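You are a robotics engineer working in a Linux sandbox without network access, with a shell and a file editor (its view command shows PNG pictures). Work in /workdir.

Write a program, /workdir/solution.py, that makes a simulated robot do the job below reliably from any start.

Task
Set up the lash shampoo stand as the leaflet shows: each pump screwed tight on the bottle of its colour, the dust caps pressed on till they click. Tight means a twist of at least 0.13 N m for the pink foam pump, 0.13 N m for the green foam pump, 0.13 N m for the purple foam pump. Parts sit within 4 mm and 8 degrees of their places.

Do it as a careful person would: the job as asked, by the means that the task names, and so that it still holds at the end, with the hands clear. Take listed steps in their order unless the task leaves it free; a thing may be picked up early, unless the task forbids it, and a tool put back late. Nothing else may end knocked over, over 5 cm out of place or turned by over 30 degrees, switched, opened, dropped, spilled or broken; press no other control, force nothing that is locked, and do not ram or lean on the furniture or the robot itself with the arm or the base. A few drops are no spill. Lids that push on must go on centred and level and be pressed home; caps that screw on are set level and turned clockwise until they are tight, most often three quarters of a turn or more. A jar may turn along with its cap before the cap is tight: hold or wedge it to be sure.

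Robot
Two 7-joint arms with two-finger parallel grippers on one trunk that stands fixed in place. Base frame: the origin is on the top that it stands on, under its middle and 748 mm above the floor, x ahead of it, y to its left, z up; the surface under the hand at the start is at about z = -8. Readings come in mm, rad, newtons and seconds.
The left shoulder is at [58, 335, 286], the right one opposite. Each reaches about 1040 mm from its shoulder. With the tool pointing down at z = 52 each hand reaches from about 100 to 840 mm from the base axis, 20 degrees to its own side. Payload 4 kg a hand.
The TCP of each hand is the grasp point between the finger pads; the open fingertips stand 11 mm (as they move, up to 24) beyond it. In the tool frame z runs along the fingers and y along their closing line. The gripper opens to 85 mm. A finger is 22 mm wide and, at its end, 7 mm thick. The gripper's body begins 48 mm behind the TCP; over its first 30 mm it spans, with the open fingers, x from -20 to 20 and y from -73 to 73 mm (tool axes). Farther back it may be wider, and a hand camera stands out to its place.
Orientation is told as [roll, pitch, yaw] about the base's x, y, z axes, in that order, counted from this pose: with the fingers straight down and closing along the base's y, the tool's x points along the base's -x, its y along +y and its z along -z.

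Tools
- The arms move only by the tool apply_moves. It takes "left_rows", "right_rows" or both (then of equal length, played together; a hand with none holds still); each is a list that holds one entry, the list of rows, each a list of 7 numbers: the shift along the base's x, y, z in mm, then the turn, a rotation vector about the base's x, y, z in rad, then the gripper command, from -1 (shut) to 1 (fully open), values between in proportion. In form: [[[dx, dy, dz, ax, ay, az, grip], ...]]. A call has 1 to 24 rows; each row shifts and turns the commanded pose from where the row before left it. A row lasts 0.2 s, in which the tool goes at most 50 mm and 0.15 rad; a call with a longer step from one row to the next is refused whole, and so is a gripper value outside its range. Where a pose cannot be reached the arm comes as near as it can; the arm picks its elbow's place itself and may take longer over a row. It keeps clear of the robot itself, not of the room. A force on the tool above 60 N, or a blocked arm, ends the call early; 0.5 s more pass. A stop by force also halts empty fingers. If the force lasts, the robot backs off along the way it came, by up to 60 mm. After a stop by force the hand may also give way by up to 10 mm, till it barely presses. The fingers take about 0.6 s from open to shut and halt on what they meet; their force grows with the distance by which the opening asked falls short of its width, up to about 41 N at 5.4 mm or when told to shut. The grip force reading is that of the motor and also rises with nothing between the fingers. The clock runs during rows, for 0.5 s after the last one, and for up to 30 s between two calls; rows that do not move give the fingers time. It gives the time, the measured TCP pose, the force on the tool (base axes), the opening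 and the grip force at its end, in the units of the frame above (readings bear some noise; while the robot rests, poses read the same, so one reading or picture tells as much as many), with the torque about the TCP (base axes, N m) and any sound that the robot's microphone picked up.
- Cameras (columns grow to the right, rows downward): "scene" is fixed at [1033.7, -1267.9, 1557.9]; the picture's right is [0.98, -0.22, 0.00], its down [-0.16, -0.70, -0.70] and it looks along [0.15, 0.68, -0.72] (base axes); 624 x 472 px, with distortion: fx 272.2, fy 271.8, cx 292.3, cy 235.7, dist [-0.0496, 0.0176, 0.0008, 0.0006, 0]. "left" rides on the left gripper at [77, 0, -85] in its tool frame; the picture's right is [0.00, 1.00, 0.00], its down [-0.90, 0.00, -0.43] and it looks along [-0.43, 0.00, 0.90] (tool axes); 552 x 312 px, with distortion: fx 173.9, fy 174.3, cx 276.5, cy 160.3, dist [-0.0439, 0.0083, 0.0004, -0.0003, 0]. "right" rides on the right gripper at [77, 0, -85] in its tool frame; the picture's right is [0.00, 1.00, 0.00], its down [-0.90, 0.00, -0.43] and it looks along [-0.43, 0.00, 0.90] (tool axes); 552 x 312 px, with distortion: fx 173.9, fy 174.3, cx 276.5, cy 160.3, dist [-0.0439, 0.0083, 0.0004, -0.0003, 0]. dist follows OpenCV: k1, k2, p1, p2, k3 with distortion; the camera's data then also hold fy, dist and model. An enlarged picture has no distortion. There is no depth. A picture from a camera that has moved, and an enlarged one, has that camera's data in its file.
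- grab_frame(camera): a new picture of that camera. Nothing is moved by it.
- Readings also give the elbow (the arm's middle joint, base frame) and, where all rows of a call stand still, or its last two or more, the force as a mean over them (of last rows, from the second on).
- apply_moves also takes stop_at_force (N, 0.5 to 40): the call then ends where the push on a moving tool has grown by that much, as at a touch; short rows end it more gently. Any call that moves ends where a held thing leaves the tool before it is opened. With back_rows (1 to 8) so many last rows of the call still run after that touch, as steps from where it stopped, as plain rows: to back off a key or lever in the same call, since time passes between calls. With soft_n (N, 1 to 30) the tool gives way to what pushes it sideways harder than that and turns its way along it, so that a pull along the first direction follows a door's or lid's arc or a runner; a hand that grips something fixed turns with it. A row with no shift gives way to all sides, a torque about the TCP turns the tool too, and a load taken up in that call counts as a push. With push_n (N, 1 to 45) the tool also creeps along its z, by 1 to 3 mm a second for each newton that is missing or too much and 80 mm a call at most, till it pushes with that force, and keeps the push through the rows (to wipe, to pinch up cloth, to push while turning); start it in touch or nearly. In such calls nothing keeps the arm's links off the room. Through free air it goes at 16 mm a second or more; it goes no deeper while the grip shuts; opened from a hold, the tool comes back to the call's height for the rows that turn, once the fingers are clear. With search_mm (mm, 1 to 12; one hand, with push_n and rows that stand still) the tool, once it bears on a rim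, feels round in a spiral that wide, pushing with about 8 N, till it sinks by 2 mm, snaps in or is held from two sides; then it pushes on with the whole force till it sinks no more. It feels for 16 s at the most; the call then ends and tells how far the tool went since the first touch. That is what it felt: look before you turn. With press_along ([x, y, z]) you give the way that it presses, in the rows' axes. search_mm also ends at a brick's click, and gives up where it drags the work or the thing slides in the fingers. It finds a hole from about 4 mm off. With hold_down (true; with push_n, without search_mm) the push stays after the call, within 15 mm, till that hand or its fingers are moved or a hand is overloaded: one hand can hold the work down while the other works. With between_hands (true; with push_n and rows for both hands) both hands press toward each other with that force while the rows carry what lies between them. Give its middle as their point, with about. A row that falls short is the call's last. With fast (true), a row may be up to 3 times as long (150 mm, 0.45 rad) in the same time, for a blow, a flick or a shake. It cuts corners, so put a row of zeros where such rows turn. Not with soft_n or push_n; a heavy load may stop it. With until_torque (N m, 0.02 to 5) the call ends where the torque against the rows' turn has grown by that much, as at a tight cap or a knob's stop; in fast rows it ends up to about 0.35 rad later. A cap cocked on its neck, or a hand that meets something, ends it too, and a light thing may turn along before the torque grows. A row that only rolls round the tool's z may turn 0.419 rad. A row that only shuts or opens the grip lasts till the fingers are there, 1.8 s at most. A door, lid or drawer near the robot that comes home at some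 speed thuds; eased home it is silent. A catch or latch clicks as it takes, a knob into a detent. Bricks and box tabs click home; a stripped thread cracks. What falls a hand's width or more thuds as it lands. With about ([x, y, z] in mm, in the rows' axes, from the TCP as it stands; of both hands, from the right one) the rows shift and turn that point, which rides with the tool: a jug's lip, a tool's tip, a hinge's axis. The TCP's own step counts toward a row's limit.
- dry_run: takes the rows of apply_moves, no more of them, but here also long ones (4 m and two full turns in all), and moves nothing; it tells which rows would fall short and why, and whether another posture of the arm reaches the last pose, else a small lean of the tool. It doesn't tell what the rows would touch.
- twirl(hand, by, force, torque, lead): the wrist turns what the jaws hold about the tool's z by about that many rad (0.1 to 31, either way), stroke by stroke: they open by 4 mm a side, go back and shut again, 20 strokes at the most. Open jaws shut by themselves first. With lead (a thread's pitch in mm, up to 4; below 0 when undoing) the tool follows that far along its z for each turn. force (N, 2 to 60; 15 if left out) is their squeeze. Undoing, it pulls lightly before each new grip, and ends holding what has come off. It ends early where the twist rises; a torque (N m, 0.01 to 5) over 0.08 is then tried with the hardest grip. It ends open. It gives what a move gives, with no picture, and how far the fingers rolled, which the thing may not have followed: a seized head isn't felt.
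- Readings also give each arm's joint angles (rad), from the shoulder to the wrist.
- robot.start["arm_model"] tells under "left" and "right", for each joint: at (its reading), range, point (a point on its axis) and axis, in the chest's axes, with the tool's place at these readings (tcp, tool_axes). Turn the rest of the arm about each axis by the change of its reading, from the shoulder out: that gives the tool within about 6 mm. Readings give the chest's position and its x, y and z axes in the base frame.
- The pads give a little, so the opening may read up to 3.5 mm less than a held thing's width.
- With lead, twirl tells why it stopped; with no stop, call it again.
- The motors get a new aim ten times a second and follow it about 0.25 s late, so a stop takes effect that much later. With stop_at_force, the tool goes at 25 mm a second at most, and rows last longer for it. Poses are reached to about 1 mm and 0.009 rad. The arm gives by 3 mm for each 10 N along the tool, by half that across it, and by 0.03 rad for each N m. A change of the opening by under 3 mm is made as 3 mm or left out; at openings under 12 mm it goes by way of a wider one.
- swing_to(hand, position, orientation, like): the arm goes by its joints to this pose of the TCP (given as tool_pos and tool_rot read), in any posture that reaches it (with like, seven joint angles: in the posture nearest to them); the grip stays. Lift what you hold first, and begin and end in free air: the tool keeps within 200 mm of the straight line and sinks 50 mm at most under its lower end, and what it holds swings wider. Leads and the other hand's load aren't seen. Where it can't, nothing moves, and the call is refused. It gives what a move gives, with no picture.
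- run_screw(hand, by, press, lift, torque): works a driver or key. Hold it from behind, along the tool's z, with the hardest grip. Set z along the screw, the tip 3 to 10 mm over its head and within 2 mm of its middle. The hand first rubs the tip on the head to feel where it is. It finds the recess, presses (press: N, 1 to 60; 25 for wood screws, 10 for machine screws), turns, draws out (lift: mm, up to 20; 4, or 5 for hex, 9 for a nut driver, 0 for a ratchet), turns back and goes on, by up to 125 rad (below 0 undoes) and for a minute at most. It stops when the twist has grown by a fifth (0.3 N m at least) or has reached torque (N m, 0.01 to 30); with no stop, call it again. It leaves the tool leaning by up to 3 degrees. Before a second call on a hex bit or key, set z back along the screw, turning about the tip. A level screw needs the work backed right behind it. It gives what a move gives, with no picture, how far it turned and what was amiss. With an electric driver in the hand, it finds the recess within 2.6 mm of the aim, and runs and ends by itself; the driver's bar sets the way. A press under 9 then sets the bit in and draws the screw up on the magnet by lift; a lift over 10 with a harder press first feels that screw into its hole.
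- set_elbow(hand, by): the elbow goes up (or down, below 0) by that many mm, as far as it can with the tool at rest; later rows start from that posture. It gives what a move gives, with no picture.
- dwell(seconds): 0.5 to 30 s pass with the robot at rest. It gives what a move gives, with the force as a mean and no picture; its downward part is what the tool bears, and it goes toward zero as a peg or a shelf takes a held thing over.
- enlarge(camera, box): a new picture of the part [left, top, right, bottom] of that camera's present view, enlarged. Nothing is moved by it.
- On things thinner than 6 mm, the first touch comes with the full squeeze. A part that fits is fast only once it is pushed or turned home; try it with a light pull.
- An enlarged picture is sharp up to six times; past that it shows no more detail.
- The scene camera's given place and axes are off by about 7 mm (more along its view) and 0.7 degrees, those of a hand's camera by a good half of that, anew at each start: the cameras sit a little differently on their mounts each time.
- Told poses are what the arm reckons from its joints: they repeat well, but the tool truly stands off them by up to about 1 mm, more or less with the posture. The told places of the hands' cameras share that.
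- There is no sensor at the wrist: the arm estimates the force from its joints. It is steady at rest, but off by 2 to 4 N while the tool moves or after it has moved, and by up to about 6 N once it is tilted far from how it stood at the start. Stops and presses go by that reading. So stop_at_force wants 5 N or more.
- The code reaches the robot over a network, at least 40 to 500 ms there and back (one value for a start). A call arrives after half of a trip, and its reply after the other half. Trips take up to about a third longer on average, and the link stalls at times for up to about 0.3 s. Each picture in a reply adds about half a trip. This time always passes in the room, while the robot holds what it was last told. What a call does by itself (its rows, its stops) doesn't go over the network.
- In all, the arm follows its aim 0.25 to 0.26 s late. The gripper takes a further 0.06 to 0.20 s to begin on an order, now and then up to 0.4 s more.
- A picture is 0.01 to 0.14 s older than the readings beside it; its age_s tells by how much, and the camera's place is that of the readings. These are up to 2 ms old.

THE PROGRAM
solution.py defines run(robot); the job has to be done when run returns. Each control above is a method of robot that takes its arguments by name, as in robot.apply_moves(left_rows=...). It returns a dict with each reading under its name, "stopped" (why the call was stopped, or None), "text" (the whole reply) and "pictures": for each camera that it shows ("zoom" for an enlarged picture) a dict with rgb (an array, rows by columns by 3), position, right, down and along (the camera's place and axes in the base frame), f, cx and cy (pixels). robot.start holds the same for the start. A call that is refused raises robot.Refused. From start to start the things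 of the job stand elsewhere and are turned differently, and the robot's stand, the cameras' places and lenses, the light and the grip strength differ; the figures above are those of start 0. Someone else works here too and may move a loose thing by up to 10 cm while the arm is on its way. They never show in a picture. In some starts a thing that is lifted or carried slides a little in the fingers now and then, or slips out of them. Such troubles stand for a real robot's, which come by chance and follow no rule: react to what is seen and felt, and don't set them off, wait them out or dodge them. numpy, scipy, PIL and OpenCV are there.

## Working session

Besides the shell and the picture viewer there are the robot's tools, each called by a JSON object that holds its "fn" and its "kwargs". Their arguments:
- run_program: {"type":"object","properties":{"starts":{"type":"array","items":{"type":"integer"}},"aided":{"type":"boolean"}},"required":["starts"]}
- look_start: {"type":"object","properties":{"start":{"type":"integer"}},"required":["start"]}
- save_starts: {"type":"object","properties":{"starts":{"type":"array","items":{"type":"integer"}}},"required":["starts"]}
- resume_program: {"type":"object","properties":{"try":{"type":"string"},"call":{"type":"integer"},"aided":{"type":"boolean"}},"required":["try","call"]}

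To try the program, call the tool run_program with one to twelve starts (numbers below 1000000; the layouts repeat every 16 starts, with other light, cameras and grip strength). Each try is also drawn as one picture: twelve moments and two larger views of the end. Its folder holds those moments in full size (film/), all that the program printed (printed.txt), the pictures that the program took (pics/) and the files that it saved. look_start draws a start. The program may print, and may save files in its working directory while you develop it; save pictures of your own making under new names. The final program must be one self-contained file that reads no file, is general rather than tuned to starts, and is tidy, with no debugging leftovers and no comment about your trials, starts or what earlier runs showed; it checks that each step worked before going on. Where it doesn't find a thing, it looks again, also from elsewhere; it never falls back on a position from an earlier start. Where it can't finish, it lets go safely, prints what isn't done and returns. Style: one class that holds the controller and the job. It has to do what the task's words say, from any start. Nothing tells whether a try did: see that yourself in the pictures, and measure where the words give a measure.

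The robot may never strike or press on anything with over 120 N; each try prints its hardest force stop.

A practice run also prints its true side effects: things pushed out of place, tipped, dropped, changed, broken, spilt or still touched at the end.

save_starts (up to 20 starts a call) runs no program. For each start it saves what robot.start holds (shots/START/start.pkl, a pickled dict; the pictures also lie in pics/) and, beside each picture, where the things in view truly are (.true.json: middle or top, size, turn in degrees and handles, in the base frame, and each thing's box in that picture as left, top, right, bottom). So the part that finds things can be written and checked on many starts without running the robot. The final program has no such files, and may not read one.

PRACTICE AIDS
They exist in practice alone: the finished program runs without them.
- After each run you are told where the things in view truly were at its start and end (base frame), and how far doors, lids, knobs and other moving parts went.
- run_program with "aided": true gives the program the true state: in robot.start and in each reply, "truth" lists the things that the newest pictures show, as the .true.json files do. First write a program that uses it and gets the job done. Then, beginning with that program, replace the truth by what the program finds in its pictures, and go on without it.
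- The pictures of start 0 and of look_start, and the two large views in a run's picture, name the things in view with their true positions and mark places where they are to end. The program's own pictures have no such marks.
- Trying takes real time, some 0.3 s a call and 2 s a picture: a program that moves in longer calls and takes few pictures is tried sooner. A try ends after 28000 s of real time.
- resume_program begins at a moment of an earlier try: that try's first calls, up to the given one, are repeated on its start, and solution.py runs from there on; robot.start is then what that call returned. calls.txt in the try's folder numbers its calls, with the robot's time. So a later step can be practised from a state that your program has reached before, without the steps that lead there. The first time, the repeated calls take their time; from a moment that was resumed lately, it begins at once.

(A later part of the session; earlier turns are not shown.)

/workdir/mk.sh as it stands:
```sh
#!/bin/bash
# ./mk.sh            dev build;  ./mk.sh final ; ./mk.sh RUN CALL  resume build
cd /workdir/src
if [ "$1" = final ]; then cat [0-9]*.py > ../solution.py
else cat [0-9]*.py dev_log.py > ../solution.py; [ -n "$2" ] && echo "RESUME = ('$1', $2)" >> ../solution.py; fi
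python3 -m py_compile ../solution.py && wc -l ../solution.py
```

{"fn": "run_program", "kwargs": {"starts": [100,101,102,103,104,105,106,107]}}

```text
start 100: the program ran to its end; ended at 1614 s after 1013 calls; force stops 0; side effects: none; picture: runs/036_start100/film.png
truly, at the start (base frame, mm): foamer stand middle [514.0, 90.0, 14.0], turned -112.0 degrees; pink foamer bottle middle [531.0, -129.0, 51.0], turned 40.0 degrees; green foamer bottle middle [473.0, -237.0, 51.0], turned 85.0 degrees; purple foamer bottle middle [530.0, -298.0, 51.0], turned -151.0 degrees; cleansing brush middle [433.0, -226.0, 53.0], turned 82.0 degrees; cleansing brush middle [445.0, -147.0, 53.0], turned 82.0 degrees; pink foam pump middle [537.0, 360.0, 22.0], turned 38.0 degrees; clear dust cap middle [649.0, 330.0, 21.0], turned 59.0 degrees; green foam pump middle [557.0, 437.0, 22.0], turned 61.0 degrees; clear dust cap middle [661.0, 403.0, 21.0], turned -93.0 degrees; purple foam pump middle [445.0, 322.0, 30.0], turned 82.0 degrees; clear dust cap middle [664.0, 475.0, 21.0], turned -88.0 degrees; lash shampoo stand leaflet middle [252.0, 198.0, 130.0], turned 84.0 degrees; pump tray middle [557.0, 420.0, 39.0], turned 84.0 degrees; bottle tray middle [499.0, -195.0, 13.0], turned 82.0 degrees
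truly, at the end (base frame, mm): foamer stand middle [513.0, 90.0, 14.0], turned -112.0 degrees; pink foamer bottle middle [551.0, 149.0, 53.0], turned 86.0 degrees; green foamer bottle middle [525.0, 85.0, 53.0], turned 141.0 degrees; purple foamer bottle middle [499.0, 21.0, 53.0], turned -164.0 degrees; cleansing brush middle [500.0, 133.0, 55.0], turned 167.0 degrees; cleansing brush middle [474.0, 69.0, 55.0], turned 87.0 degrees; pink foam pump middle [551.0, 149.0, 75.0], turned -108.0 degrees; clear dust cap middle [551.0, 149.0, 121.0], turned 39.0 degrees; green foam pump middle [525.0, 85.0, 75.0], turned 35.0 degrees; clear dust cap middle [499.0, 21.0, 121.0], turned -176.0 degrees; purple foam pump middle [499.0, 21.0, 75.0], turned 55.0 degrees; clear dust cap middle [525.0, 85.0, 121.0], turned -139.0 degrees; pink staff t-shirt middle [47.0, 564.0, 46.0], its own corners (two of the hem, then the upper outer ends) [[141.0, 563.0, 6.0], [35.0, 546.0, 4.0], [140.0, 684.0, 14.0], [110.0, 498.0, 4.0]], the middle of its top edge [-60.0, 607.0, 7.0], 12% lying open; pump tray middle [557.0, 420.0, 39.0], turned 84.0 degrees; lash shampoo stand leaflet middle [252.0, 198.0, 130.0], turned 84.0 degrees
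truly, parts that move: rose blush compact lid turns from 0 (shut) to 105 (open) degrees: -0 at the start, -0 to -0 on the way, -0 at the end; blonde brow powder case lid turns from 0 (shut) to 105 (open) degrees: -0 at the start, -0 to -0 on the way, -0 at the end; nude eye palette lid turns from 0 (shut) to 105 (open) degrees: 95.3 at the start, 95.3 to 95.3 on the way, 95.3 at the end
The stand is set up.

start 101: the program ran to its end; ended at 1910 s after 1290 calls; force stops 0; side effects: none; picture: runs/036_start101/film.png
truly, at the start (base frame, mm): foamer stand middle [592.0, 127.0, 14.0], turned -92.0 degrees; pink foamer bottle middle [561.0, -91.0, 51.0], turned 90.0 degrees; green foamer bottle middle [638.0, -259.0, 51.0], turned -104.0 degrees; purple foamer bottle middle [553.0, -271.0, 51.0], turned -80.0 degrees; cleansing brush middle [489.0, -204.0, 53.0], turned 83.0 degrees; cleansing brush middle [499.0, -124.0, 53.0], turned 83.0 degrees; pink foam pump middle [602.0, 374.0, 22.0], turned 85.0 degrees; clear dust cap middle [653.0, 335.0, 21.0], turned 75.0 degrees; green foam pump middle [621.0, 444.0, 22.0], turned 135.0 degrees; clear dust cap middle [707.0, 343.0, 21.0], turned -110.0 degrees; purple foam pump middle [487.0, 473.0, 22.0], turned 18.0 degrees; clear dust cap middle [742.0, 457.0, 21.0], turned 113.0 degrees; lash shampoo stand leaflet middle [289.0, 92.0, 131.0], turned 88.0 degrees; bottle tray middle [553.0, -171.0, 13.0], turned 83.0 degrees; pump tray middle [613.0, 420.0, 39.0], turned 75.0 degrees
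truly, at the end (base frame, mm): foamer stand middle [593.0, 126.0, 14.0], turned -92.0 degrees; pink foamer bottle middle [608.0, 193.0, 53.0], turned 134.0 degrees; green foamer bottle middle [605.0, 125.0, 53.0], turned 16.0 degrees; purple foamer bottle middle [603.0, 58.0, 53.0], turned -34.0 degrees; cleansing brush middle [400.0, 133.0, 4.0], turned -1.0 degrees; cleansing brush middle [565.0, 161.0, 55.0], turned 83.0 degrees; pink foam pump middle [608.0, 193.0, 75.0], turned 28.0 degrees; clear dust cap middle [605.0, 125.0, 121.0], turned 60.0 degrees; green foam pump middle [605.0, 125.0, 75.0], turned 12.0 degrees; clear dust cap middle [608.0, 193.0, 121.0], turned -145.0 degrees; purple foam pump middle [603.0, 58.0, 75.0], turned 59.0 degrees; clear dust cap middle [603.0, 58.0, 121.0], turned 59.0 degrees; pink staff t-shirt middle [88.0, 550.0, 47.0], its own corners (two of the hem, then the upper outer ends) [[183.0, 548.0, 6.0], [76.0, 532.0, 4.0], [181.0, 670.0, 15.0], [151.0, 483.0, 4.0]], the middle of its top edge [-18.0, 593.0, 8.0], 12% lying open; linen tub middle [82.0, 573.0, 40.0], turned 84.0 degrees
truly, parts that move: blonde brow powder case lid turns from 0 (shut) to 105 (open) degrees: -0 at the start, -0 to -0 on the way, -0 at the end; rose blush compact lid turns from 0 (shut) to 105 (open) degrees: -0 at the start, -0 to -0 on the way, -0 at the end; nude eye palette lid turns from 0 (shut) to 105 (open) degrees: 99.1 at the start, 99.1 to 99.1 on the way, 99.1 at the end
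Setback: the pink pump slipped out of the fingers.
Setback: the brush slipped out of the fingers.
Setback: found no way to grip the brush.
Setback: found no way to grip the brush.
Setback: found no way to grip the brush.
Setback: found no way to grip the brush.
Setback: found no way to grip the brush.
Setback: found no way to grip the brush.
Setback: found no way to grip the brush.
Setback: found no way to grip the brush.
Not done: brush.

start 102: the program ran to its end; ended at 1809 s after 1000 calls; force stops 0; side effects: none; picture: runs/036_start102/film.png
truly, at the start (base frame, mm): foamer stand middle [440.0, -3.0, 7.0], turned -43.0 degrees; pink foamer bottle middle [306.0, -283.0, 45.0], turned 37.0 degrees; green foamer bottle middle [424.0, -213.0, 45.0], turned 131.0 degrees; purple foamer bottle middle [175.0, -166.0, 45.0], turned -45.0 degrees; cleansing brush middle [239.0, -153.0, 46.0], turned 41.0 degrees; cleansing brush middle [299.0, -100.0, 46.0], turned 41.0 degrees; pink foam pump middle [465.0, 90.0, 9.0], turned 26.0 degrees; clear dust cap middle [668.0, 92.0, 14.0], turned 42.0 degrees; green foam pump middle [526.0, 208.0, 21.0], turned -116.0 degrees; clear dust cap middle [722.0, 167.0, 14.0], turned 8.0 degrees; purple foam pump middle [758.0, -11.0, 10.0], turned -21.0 degrees; clear dust cap middle [793.0, 141.0, 14.0], turned -92.0 degrees; lash shampoo stand leaflet middle [292.0, 183.0, 124.0], turned 42.0 degrees; pump tray middle [681.0, 185.0, 32.0], turned 42.0 degrees; bottle tray middle [309.0, -172.0, 6.0], turned 41.0 degrees
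truly, at the end (base frame, mm): foamer stand middle [441.0, -2.0, 7.0], turned -43.0 degrees; pink foamer bottle middle [400.0, 53.0, 47.0], turned 72.0 degrees; green foamer bottle middle [449.0, 6.0, 47.0], turned 174.0 degrees; purple foamer bottle middle [499.0, -40.0, 47.0], turned -52.0 degrees; cleansing brush middle [299.0, -100.0, 46.0], turned 41.0 degrees; pink foam pump middle [400.0, 53.0, 69.0], turned 166.0 degrees; clear dust cap middle [400.0, 53.0, 114.0], turned 52.0 degrees; green foam pump middle [449.0, 6.0, 69.0], turned 37.0 degrees; clear dust cap middle [449.0, 6.0, 114.0], turned -67.0 degrees; purple foam pump middle [499.0, -40.0, 69.0], turned 24.0 degrees; clear dust cap middle [500.0, -42.0, 143.0], turned 106.0 degrees; pink staff t-shirt middle [378.0, 621.0, 40.0], its own corners (two of the hem, then the upper outer ends) [[449.0, 558.0, 0.0], [357.0, 615.0, -2.0], [527.0, 652.0, 8.0], [383.0, 529.0, -3.0]], the middle of its top edge [325.0, 723.0, 1.0], 12% lying open; linen tub middle [389.0, 642.0, 34.0], turned 44.0 degrees; lash shampoo stand leaflet middle [290.0, 185.0, 124.0], turned 43.0 degrees
truly, parts that move: blonde brow powder case lid turns from 0 (shut) to 105 (open) degrees: -0 at the start, -0 to -0 on the way, -0 at the end; rose blush compact lid turns from 0 (shut) to 105 (open) degrees: -0 at the start, -0 to -0 on the way, -0 at the end; nude eye palette lid turns from 0 (shut) to 105 (open) degrees: 101.2 at the start, 101.2 to 101.2 on the way, 101.2 at the end
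Setback: the cap is no longer where it was.
Setback: the cap slipped out of the fingers.
Setback: the cap slipped out of the fingers.
Setback: the cap seems to be upside down.
Setback: found no place to set the cap down.
Setback: found no place to set the cap down.
Setback: found no place to set the cap down.
Setback: found no place to set the cap down.
Setback: found no place to set the cap down.
Setback: found no place to set the cap down.
Setback: found no place to set the cap down.
Not done: brush, brush, cap.

start 103: the program ran to its end; ended at 1556 s after 1056 calls; force stops 0; side effects: none; picture: runs/036_start103/film.png
truly, at the start (base frame, mm): foamer stand middle [606.0, 344.0, 12.0], turned -165.0 degrees; pink foamer bottle middle [627.0, 55.0, 50.0], turned 38.0 degrees; green foamer bottle middle [606.0, -57.0, 50.0], turned -9.0 degrees; purple foamer bottle middle [525.0, 112.0, 50.0], turned -58.0 degrees; cleansing brush middle [574.0, 5.0, 51.0], turned 87.0 degrees; cleansing brush middle [578.0, 85.0, 51.0], turned 87.0 degrees; pink foam pump middle [457.0, 709.0, 28.0], turned 75.0 degrees; clear dust cap middle [591.0, 564.0, 19.0], turned 57.0 degrees; green foam pump middle [531.0, 626.0, 21.0], turned -177.0 degrees; clear dust cap middle [647.0, 639.0, 19.0], turned 75.0 degrees; purple foam pump middle [547.0, 388.0, 22.0], turned 128.0 degrees; clear dust cap middle [585.0, 645.0, 19.0], turned 4.0 degrees; pump tray middle [561.0, 624.0, 37.0], turned 98.0 degrees; lash shampoo stand leaflet middle [292.0, 184.0, 129.0], turned 100.0 degrees
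truly, at the end (base frame, mm): foamer stand middle [607.0, 345.0, 12.0], turned -164.0 degrees; pink foamer bottle middle [677.0, 351.0, 52.0], turned 76.0 degrees; green foamer bottle middle [611.0, 332.0, 52.0], turned 47.0 degrees; purple foamer bottle middle [545.0, 314.0, 52.0], turned -30.0 degrees; cleansing brush middle [632.0, 382.0, 53.0], turned 27.0 degrees; cleansing brush middle [566.0, 363.0, 53.0], turned 107.0 degrees; pink foam pump middle [677.0, 351.0, 74.0], turned 139.0 degrees; clear dust cap middle [545.0, 314.0, 119.0], turned 33.0 degrees; green foam pump middle [611.0, 332.0, 74.0], turned -76.0 degrees; clear dust cap middle [611.0, 332.0, 119.0], turned 14.0 degrees; purple foam pump middle [545.0, 314.0, 74.0], turned -159.0 degrees; clear dust cap middle [677.0, 351.0, 119.0], turned -46.0 degrees; pump tray middle [561.0, 625.0, 37.0], turned 97.0 degrees; lash shampoo stand leaflet middle [292.0, 184.0, 129.0], turned 100.0 degrees
truly, parts that move: rose blush compact lid turns from 0 (shut) to 105 (open) degrees: -0 at the start, -0 to -0 on the way, -0 at the end; nude eye palette lid turns from 0 (shut) to 105 (open) degrees: 99.1 at the start, 99.1 to 99.1 on the way, 99.1 at the end; blonde brow powder case lid turns from 0 (shut) to 105 (open) degrees: -0 at the start, -0 to -0 on the way, -0 at the end
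The stand is set up.

start 104: the program ran to its end; ended at 1920 s after 1212 calls; force stops 0; side effects: none; picture: runs/036_start104/film.png
truly, at the start (base frame, mm): foamer stand middle [434.0, 20.0, 8.0], turned 105.0 degrees; pink foamer bottle middle [305.0, -201.0, 45.0], turned 36.0 degrees; green foamer bottle middle [142.0, -154.0, 45.0], turned 24.0 degrees; purple foamer bottle middle [289.0, -328.0, 45.0], turned 51.0 degrees; cleansing brush middle [173.0, -201.0, 47.0], turned 51.0 degrees; cleansing brush middle [222.0, -138.0, 47.0], turned 51.0 degrees; pink foam pump middle [615.0, 286.0, 16.0], turned 137.0 degrees; clear dust cap middle [624.0, 125.0, 15.0], turned 61.0 degrees; green foam pump middle [658.0, 251.0, 16.0], turned -3.0 degrees; clear dust cap middle [622.0, 24.0, 9.0], turned 139.0 degrees; purple foam pump middle [782.0, 145.0, 23.0], turned 173.0 degrees; clear dust cap middle [736.0, 171.0, 15.0], turned -17.0 degrees; lash shampoo stand leaflet middle [261.0, 206.0, 124.0], turned 44.0 degrees; pump tray middle [663.0, 226.0, 33.0], turned 50.0 degrees; bottle tray middle [245.0, -207.0, 7.0], turned 51.0 degrees
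truly, at the end (base frame, mm): foamer stand middle [434.0, 19.0, 8.0], turned 104.0 degrees; pink foamer bottle middle [439.0, -50.0, 47.0], turned 25.0 degrees; green foamer bottle middle [422.0, 16.0, 47.0], turned 6.0 degrees; purple foamer bottle middle [406.0, 82.0, 47.0], turned 106.0 degrees; cleansing brush middle [469.0, -8.0, 49.0], turned 52.0 degrees; cleansing brush middle [453.0, 59.0, 49.0], turned 127.0 degrees; pink foam pump middle [439.0, -50.0, 69.0], turned 159.0 degrees; clear dust cap middle [406.0, 82.0, 114.0], turned 56.0 degrees; green foam pump middle [422.0, 16.0, 69.0], turned -10.0 degrees; clear dust cap middle [439.0, -50.0, 114.0], turned 109.0 degrees; purple foam pump middle [406.0, 82.0, 69.0], turned -37.0 degrees; clear dust cap middle [422.0, 16.0, 114.0], turned -18.0 degrees; pink staff t-shirt middle [324.0, 651.0, 40.0], its own corners (two of the hem, then the upper outer ends) [[398.0, 592.0, 0.0], [303.0, 645.0, -2.0], [472.0, 689.0, 8.0], [333.0, 560.0, -2.0]], the middle of its top edge [267.0, 751.0, 1.0], 12% lying open; linen tub middle [334.0, 673.0, 34.0], turned 46.0 degrees; lash shampoo stand leaflet middle [261.0, 206.0, 124.0], turned 44.0 degrees
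truly, parts that move: blonde brow powder case lid turns from 0 (shut) to 105 (open) degrees: -0 at the start, -0 to -0 on the way, -0 at the end; rose blush compact lid turns from 0 (shut) to 105 (open) degrees: 13.5 at the start, 13.5 to 13.5 on the way, 13.5 at the end; nude eye palette lid turns from 0 (shut) to 105 (open) degrees: 95.5 at the start, 95.5 to 95.5 on the way, 95.5 at the end
Setback: the cap is no longer where it was.
Setback: the cap is no longer where it was.
The stand is set up.

start 105: the program ran to its end; ended at 1777 s after 1002 calls; force stops 0; side effects: none; picture: runs/036_start105/film.png
truly, at the start (base frame, mm): foamer stand middle [492.0, 14.0, 10.0], turned 141.0 degrees; pink foamer bottle middle [318.0, -132.0, 47.0], turned 17.0 degrees; green foamer bottle middle [212.0, -183.0, 47.0], turned -58.0 degrees; purple foamer bottle middle [435.0, -265.0, 47.0], turned 25.0 degrees; cleansing brush middle [238.0, -242.0, 49.0], turned 56.0 degrees; cleansing brush middle [284.0, -176.0, 49.0], turned 56.0 degrees; pink foam pump middle [722.0, 327.0, 18.0], turned 163.0 degrees; clear dust cap middle [709.0, 104.0, 17.0], turned 52.0 degrees; green foam pump middle [652.0, 214.0, 18.0], turned -46.0 degrees; clear dust cap middle [765.0, 184.0, 17.0], turned -136.0 degrees; purple foam pump middle [529.0, 233.0, 18.0], turned 16.0 degrees; clear dust cap middle [765.0, 255.0, 17.0], turned 55.0 degrees; lash shampoo stand leaflet middle [244.0, 154.0, 126.0], turned 54.0 degrees; bottle tray middle [310.0, -243.0, 9.0], turned 56.0 degrees; pump tray middle [678.0, 253.0, 35.0], turned 52.0 degrees
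truly, at the end (base frame, mm): foamer stand middle [492.0, 16.0, 10.0], turned 141.0 degrees; pink foamer bottle middle [537.0, -38.0, 49.0], turned 24.0 degrees; green foamer bottle middle [485.0, 6.0, 49.0], turned -33.0 degrees; purple foamer bottle middle [432.0, 48.0, 49.0], turned 0.0 degrees; cleansing brush middle [536.0, 17.0, 51.0], turned 46.0 degrees; cleansing brush middle [483.0, 60.0, 51.0], turned -35.0 degrees; pink foam pump middle [537.0, -38.0, 71.0], turned -105.0 degrees; clear dust cap middle [432.0, 48.0, 117.0], turned -12.0 degrees; green foam pump middle [485.0, 6.0, 71.0], turned -140.0 degrees; clear dust cap middle [537.0, -38.0, 116.0], turned 162.0 degrees; purple foam pump middle [432.0, 48.0, 71.0], turned 118.0 degrees; clear dust cap middle [485.0, 6.0, 116.0], turned 40.0 degrees; pink staff t-shirt middle [317.0, 636.0, 42.0], its own corners (two of the hem, then the upper outer ends) [[395.0, 584.0, 2.0], [297.0, 628.0, 0.0], [460.0, 687.0, 10.0], [334.0, 546.0, 0.0]], the middle of its top edge [250.0, 730.0, 3.0], 12% lying open; linen tub middle [324.0, 659.0, 36.0], turned 52.0 degrees
truly, parts that move: blonde brow powder case lid turns from 0 (shut) to 105 (open) degrees: -0 at the start, -0 to -0 on the way, -0 at the end; rose blush compact lid turns from 0 (shut) to 105 (open) degrees: -0 at the start, -0 to -0 on the way, -0 at the end; nude eye palette lid turns from 0 (shut) to 105 (open) degrees: 105 at the start, 105 to 105 on the way, 105 at the end
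The stand is set up.

start 106: the program ran to its end; ended at 1581 s after 1052 calls; force stops 0; side effects: none; picture: runs/036_start106/film.png
truly, at the start (base frame, mm): foamer stand middle [502.0, -58.0, 15.0], turned 26.0 degrees; pink foamer bottle middle [322.0, -404.0, 52.0], turned -12.0 degrees; green foamer bottle middle [342.0, -182.0, 52.0], turned 20.0 degrees; purple foamer bottle middle [419.0, -324.0, 52.0], turned 59.0 degrees; cleansing brush middle [255.0, -287.0, 54.0], turned 46.0 degrees; cleansing brush middle [310.0, -229.0, 54.0], turned 46.0 degrees; pink foam pump middle [712.0, 343.0, 23.0], turned -33.0 degrees; clear dust cap middle [807.0, 126.0, 22.0], turned -67.0 degrees; green foam pump middle [687.0, 135.0, 23.0], turned 104.0 degrees; clear dust cap middle [713.0, -31.0, 16.0], turned -124.0 degrees; purple foam pump middle [777.0, 228.0, 21.0], turned 162.0 degrees; clear dust cap middle [774.0, 57.0, 22.0], turned 6.0 degrees; lash shampoo stand leaflet middle [291.0, 135.0, 131.0], turned 45.0 degrees; bottle tray middle [326.0, -299.0, 14.0], turned 46.0 degrees; pump tray middle [714.0, 165.0, 40.0], turned 48.0 degrees
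truly, at the end (base frame, mm): foamer stand middle [506.0, -61.0, 15.0], turned 25.0 degrees; pink foamer bottle middle [439.0, -79.0, 54.0], turned -15.0 degrees; green foamer bottle middle [501.0, -51.0, 54.0], turned 2.0 degrees; purple foamer bottle middle [563.0, -21.0, 54.0], turned 67.0 degrees; cleansing brush middle [488.0, -101.0, 56.0], turned 19.0 degrees; cleansing brush middle [549.0, -72.0, 56.0], turned 32.0 degrees; pink foam pump middle [439.0, -79.0, 76.0], turned 32.0 degrees; clear dust cap middle [501.0, -51.0, 122.0], turned -123.0 degrees; green foam pump middle [501.0, -51.0, 76.0], turned -50.0 degrees; clear dust cap middle [439.0, -79.0, 122.0], turned -67.0 degrees; purple foam pump middle [563.0, -21.0, 76.0], turned -58.0 degrees; clear dust cap middle [563.0, -21.0, 122.0], turned -29.0 degrees; pink staff t-shirt middle [397.0, 582.0, 47.0], its own corners (two of the hem, then the upper outer ends) [[472.0, 524.0, 7.0], [377.0, 575.0, 5.0], [544.0, 622.0, 15.0], [408.0, 491.0, 5.0]], the middle of its top edge [338.0, 680.0, 8.0], 12% lying open; linen tub middle [407.0, 604.0, 41.0], turned 47.0 degrees; bottle tray middle [326.0, -299.0, 14.0], turned 46.0 degrees
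truly, parts that move: blonde brow powder case lid turns from 0 (shut) to 105 (open) degrees: -0 at the start, -0 to -0 on the way, -0 at the end; rose blush compact lid turns from 0 (shut) to 105 (open) degrees: 6.6 at the start, 6.6 to 6.6 on the way, 6.6 at the end; nude eye palette lid turns from 0 (shut) to 105 (open) degrees: 100.2 at the start, 100.2 to 100.2 on the way, 100.2 at the end
The stand is set up.

start 107: the program ran to its end; ended at 1991 s after 1184 calls; force stops 0; side effects: none; picture: runs/036_start107/film.png
truly, at the start (base frame, mm): foamer stand middle [490.0, -33.0, 9.0], turned -139.0 degrees; pink foamer bottle middle [309.0, -136.0, 46.0], turned 89.0 degrees; green foamer bottle middle [499.0, -262.0, 46.0], turned -132.0 degrees; purple foamer bottle middle [313.0, -342.0, 46.0], turned -25.0 degrees; cleansing brush middle [282.0, -263.0, 48.0], turned 55.0 degrees; cleansing brush middle [328.0, -198.0, 48.0], turned 55.0 degrees; pink foam pump middle [696.0, 371.0, 17.0], turned -49.0 degrees; clear dust cap middle [696.0, 89.0, 16.0], turned -65.0 degrees; green foam pump middle [609.0, 108.0, 11.0], turned -86.0 degrees; clear dust cap middle [780.0, 146.0, 16.0], turned -85.0 degrees; purple foam pump middle [696.0, 198.0, 17.0], turned 26.0 degrees; clear dust cap middle [760.0, 239.0, 16.0], turned 65.0 degrees; lash shampoo stand leaflet middle [300.0, 149.0, 125.0], turned 57.0 degrees; pump tray middle [700.0, 204.0, 34.0], turned 51.0 degrees; bottle tray middle [354.0, -265.0, 8.0], turned 55.0 degrees; pink staff t-shirt middle [352.0, 603.0, 41.0], its own corners (two of the hem, then the upper outer ends) [[430.0, 551.0, 1.0], [331.0, 595.0, -1.0], [495.0, 653.0, 10.0], [368.0, 513.0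, -1.0]], the middle of its top edge [286.0, 698.0, 3.0], 12% lying open
truly, at the end (base frame, mm): foamer stand middle [490.0, -33.0, 9.0], turned -139.0 degrees; pink foamer bottle middle [549.0, 2.0, 48.0], turned 160.0 degrees; green foamer bottle middle [499.0, -42.0, 48.0], turned -142.0 degrees; purple foamer bottle middle [447.0, -87.0, 48.0], turned 20.0 degrees; cleansing brush middle [497.0, 11.0, 50.0], turned 124.0 degrees; cleansing brush middle [423.0, 59.0, -1.0], turned 88.0 degrees; pink foam pump middle [549.0, 2.0, 70.0], turned -139.0 degrees; clear dust cap middle [499.0, -42.0, 116.0], turned -64.0 degrees; green foam pump middle [499.0, -42.0, 70.0], turned 103.0 degrees; clear dust cap middle [447.0, -87.0, 116.0], turned -160.0 degrees; purple foam pump middle [447.0, -87.0, 70.0], turned 139.0 degrees; clear dust cap middle [549.0, 2.0, 116.0], turned 16.0 degrees; pink staff t-shirt middle [352.0, 603.0, 41.0], its own corners (two of the hem, then the upper outer ends) [[430.0, 551.0, 1.0], [331.0, 595.0, -1.0], [495.0, 653.0, 10.0], [368.0, 513.0, -1.0]], the middle of its top edge [286.0, 698.0, 3.0], 12% lying open; linen tub middle [359.0, 626.0, 35.0], turned 51.0 degrees; bottle tray middle [354.0, -265.0, 8.0], turned 55.0 degrees
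truly, parts that move: rose blush compact lid turns from 0 (shut) to 105 (open) degrees: -0 at the start, -0 to -0 on the way, -0 at the end; blonde brow powder case lid turns from 0 (shut) to 105 (open) degrees: 13.6 at the start, 13.6 to 13.6 on the way, 13.6 at the end; nude eye palette lid turns from 0 (shut) to 105 (open) degrees: 93.7 at the start, 93.7 to 93.7 on the way, 93.7 at the end
Setback: the brush did not go in.
Setback: the brush did not go in.
Setback: found no place to set the brush down.
Setback: found no place to set the brush down.
Setback: found no place to set the brush down.
Setback: found no place to set the brush down.
Setback: found no place to set the brush down.
Setback: found no place to set the brush down.
Setback: found no place to set the brush down.
Setback: found no place to set the brush down.
Not done: brush.
```

```bash
cd /workdir; ls runs/036_start107; ls runs/036_start107/pics | wc -l; ls runs/036_start107/pics | tail -8; tail -5 runs/036_start107/calls.txt | cut -c1-300; grep -n "" runs/036_start107/calls.txt | sed -n '935,1010p' | cut -c1-130
```

```text
calls.txt
film
film.png
pics
printed.txt
solution.py
406
980_zoom.json
980_zoom.png
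988_zoom.json
988_zoom.png
994_zoom.json
994_zoom.png
995_zoom.json
995_zoom.png
1180 1979.0 s apply_moves
1181 1981.5 s swing_to
1182 1984.4 s swing_to
1183 1988.4 s swing_to
1184 1990.8 s swing_to
935:935 1669.3 s apply_moves
936:936 1670.4 s apply_moves
937:937 1670.8 s enlarge
938:938 1671.9 s enlarge
939:939 1673.2 s apply_moves
940:940 1674.2 s apply_moves
941:941 1675.8 s apply_moves
942:942 1677.2 s apply_moves
943:943 1678.3 s apply_moves
944:944 1679.3 s apply_moves
945:945 1680.4 s apply_moves
946:946 1681.5 s apply_moves
947:947 1683.0 s apply_moves
948:948 1684.3 s apply_moves
949:949 1685.4 s apply_moves
950:950 1686.5 s apply_moves
951:951 1687.6 s apply_moves
952:952 1688.6 s apply_moves
953:953 1690.2 s apply_moves
954:954 1691.5 s apply_moves
955:955 1692.6 s apply_moves
956:956 1693.7 s apply_moves
957:957 1694.8 s apply_moves
958:958 1695.8 s apply_moves
959:959 1697.4 s apply_moves
960:960 1698.7 s apply_moves
961:961 1699.8 s apply_moves
962:962 1700.9 s apply_moves
963:963 1702.1 s apply_moves
964:964 1703.1 s apply_moves
965:965 1704.7 s apply_moves
966:966 1706.1 s apply_moves
967:967 1707.2 s apply_moves
968:968 1707.5 s enlarge
969:969 1708.7 s enlarge
970:970 1710.0 s apply_moves
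971:971 1711.5 s apply_moves
972:972 1712.8 s apply_moves
973:973 1713.9 s apply_moves
974:974 1715.0 s apply_moves
975:975 1716.0 s apply_moves
976:976 1717.1 s apply_moves
977:977 1718.6 s apply_moves
978:978 1720.0 s apply_moves
979:979 1721.0 s apply_moves
980:980 1722.1 s apply_moves
981:981 1723.2 s apply_moves
982:982 1724.2 s apply_moves
983:983 1725.8 s apply_moves
984:984 1727.1 s apply_moves
985:985 1728.1 s apply_moves
986:986 1729.2 s apply_moves
987:987 1730.3 s apply_moves
988:988 1731.3 s apply_moves
989:989 1732.8 s apply_moves
990:990 1734.2 s apply_moves
991:991 1735.2 s apply_moves
992:992 1736.3 s apply_moves
993:993 1737.4 s apply_moves
994:994 1738.5 s apply_moves
995:995 1740.0 s apply_moves
996:996 1741.4 s apply_moves
997:997 1742.5 s apply_moves
998:998 1742.9 s enlarge
999:999 1744.0 s enlarge
1000:1000 1745.2 s apply_moves
1001:1001 1746.3 s apply_moves
1002:1002 1747.4 s apply_moves
1003:1003 1748.9 s apply_moves
1004:1004 1750.2 s apply_moves
1005:1005 1751.3 s apply_moves
1006:1006 1752.4 s apply_moves
1007:1007 1753.9 s apply_moves
1008:1008 1755.2 s apply_moves
1009:1009 1756.3 s apply_moves
1010:1010 1757.4 s apply_moves
```

```bash
cd /workdir; cat > tmp/pm.py <<'EOF'
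import sys,glob,cv2,numpy as np,os
run=sys.argv[1]; a,b=int(sys.argv[2]),int(sys.argv[3]); kind=sys.argv[4] if len(sys.argv)>4 else 'zoom'
F=sorted([(int(os.path.basename(f).split('_')[0]),f) for f in glob.glob(f'/workdir/runs/{run}/pics/*_{kind}.png')])
F=[x for x in F if a<=x[0]<=b]; print([x[0] for x in F]); F=F[:12]
I=[]
for n,f in F:
    im=cv2.resize(cv2.imread(f),(414,234),interpolation=cv2.INTER_AREA); cv2.putText(im,str(n),(3,14),0,.5,(0,0,255),1); I.append(im)
while len(I)%3: I.append(I[0]*0)
cv2.imwrite('/workdir/tmp/m.png',np.vstack([np.hstack(I[k:k+3]) for k in range(0,len(I),3)]))
EOF
python3 tmp/pm.py 036_start107 760 1200; ls runs/036_start107/pics | grep -v zoom | head
```

```text
[790, 792, 799, 801, 806, 814, 818, 819, 830, 833, 835, 837, 841, 848, 853, 854, 865, 867, 870, 881, 884, 888, 896, 900, 901, 912, 914, 917, 930, 934, 944, 952, 957, 958, 967, 969, 973, 975, 980, 988, 994, 995, 1000, 1001, 1031, 1032, 1062, 1063, 1092, 1093, 1115, 1116, 1123, 1124, 1154, 1155, 1184, 1185]
000_left.json
000_left.png
000_right.json
000_right.png
000_scene.json
000_scene.png
```

```bash
cd /workdir; python3 tmp/pm.py 036_start107 973 1115
```

```text
[973, 975, 980, 988, 994, 995, 1000, 1001, 1031, 1032, 1062, 1063, 1092, 1093, 1115]
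```

View /workdir/tmp/m.png

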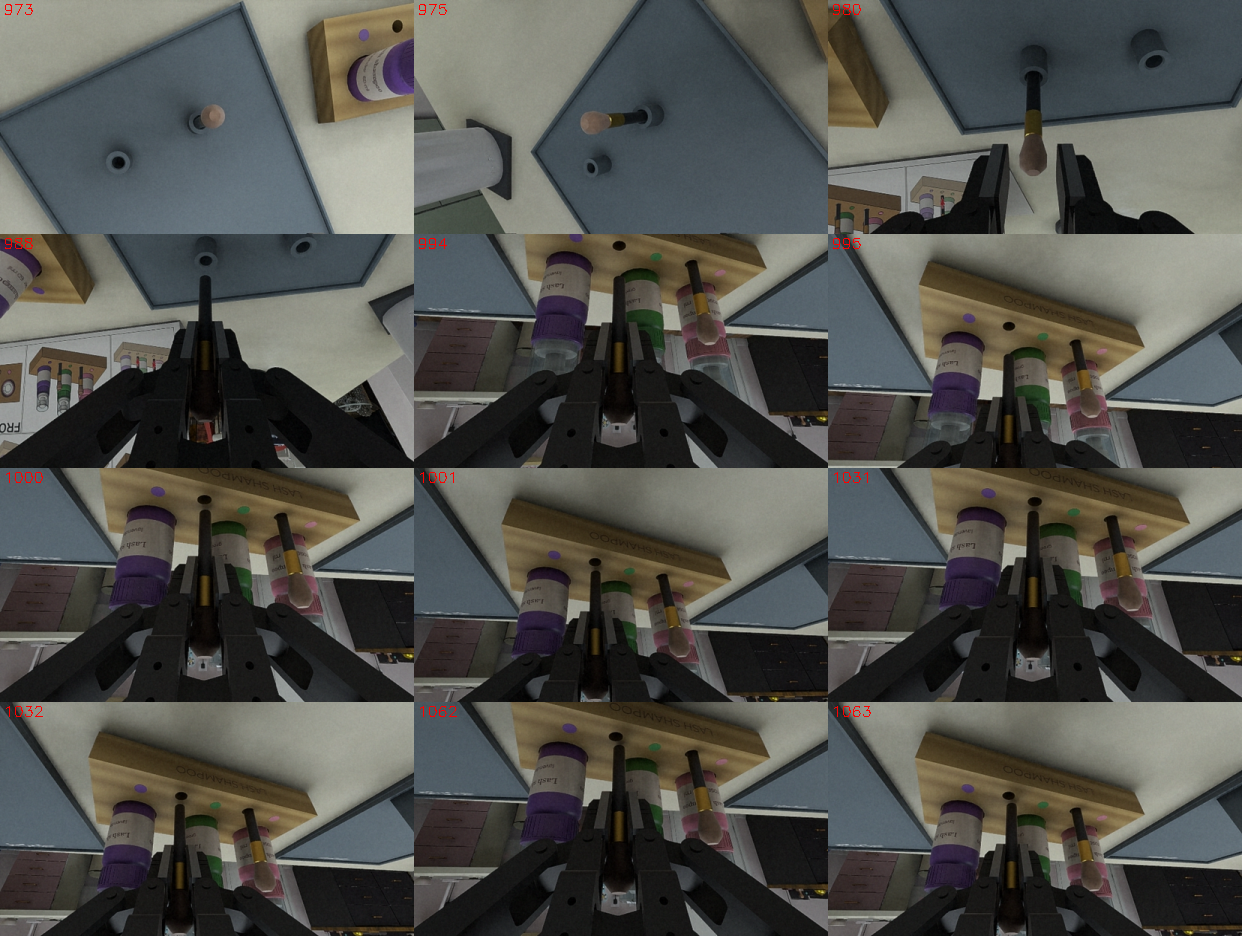

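```bash
cd /workdir; ./mk.sh
```

```text
2041 ../solution.py
```

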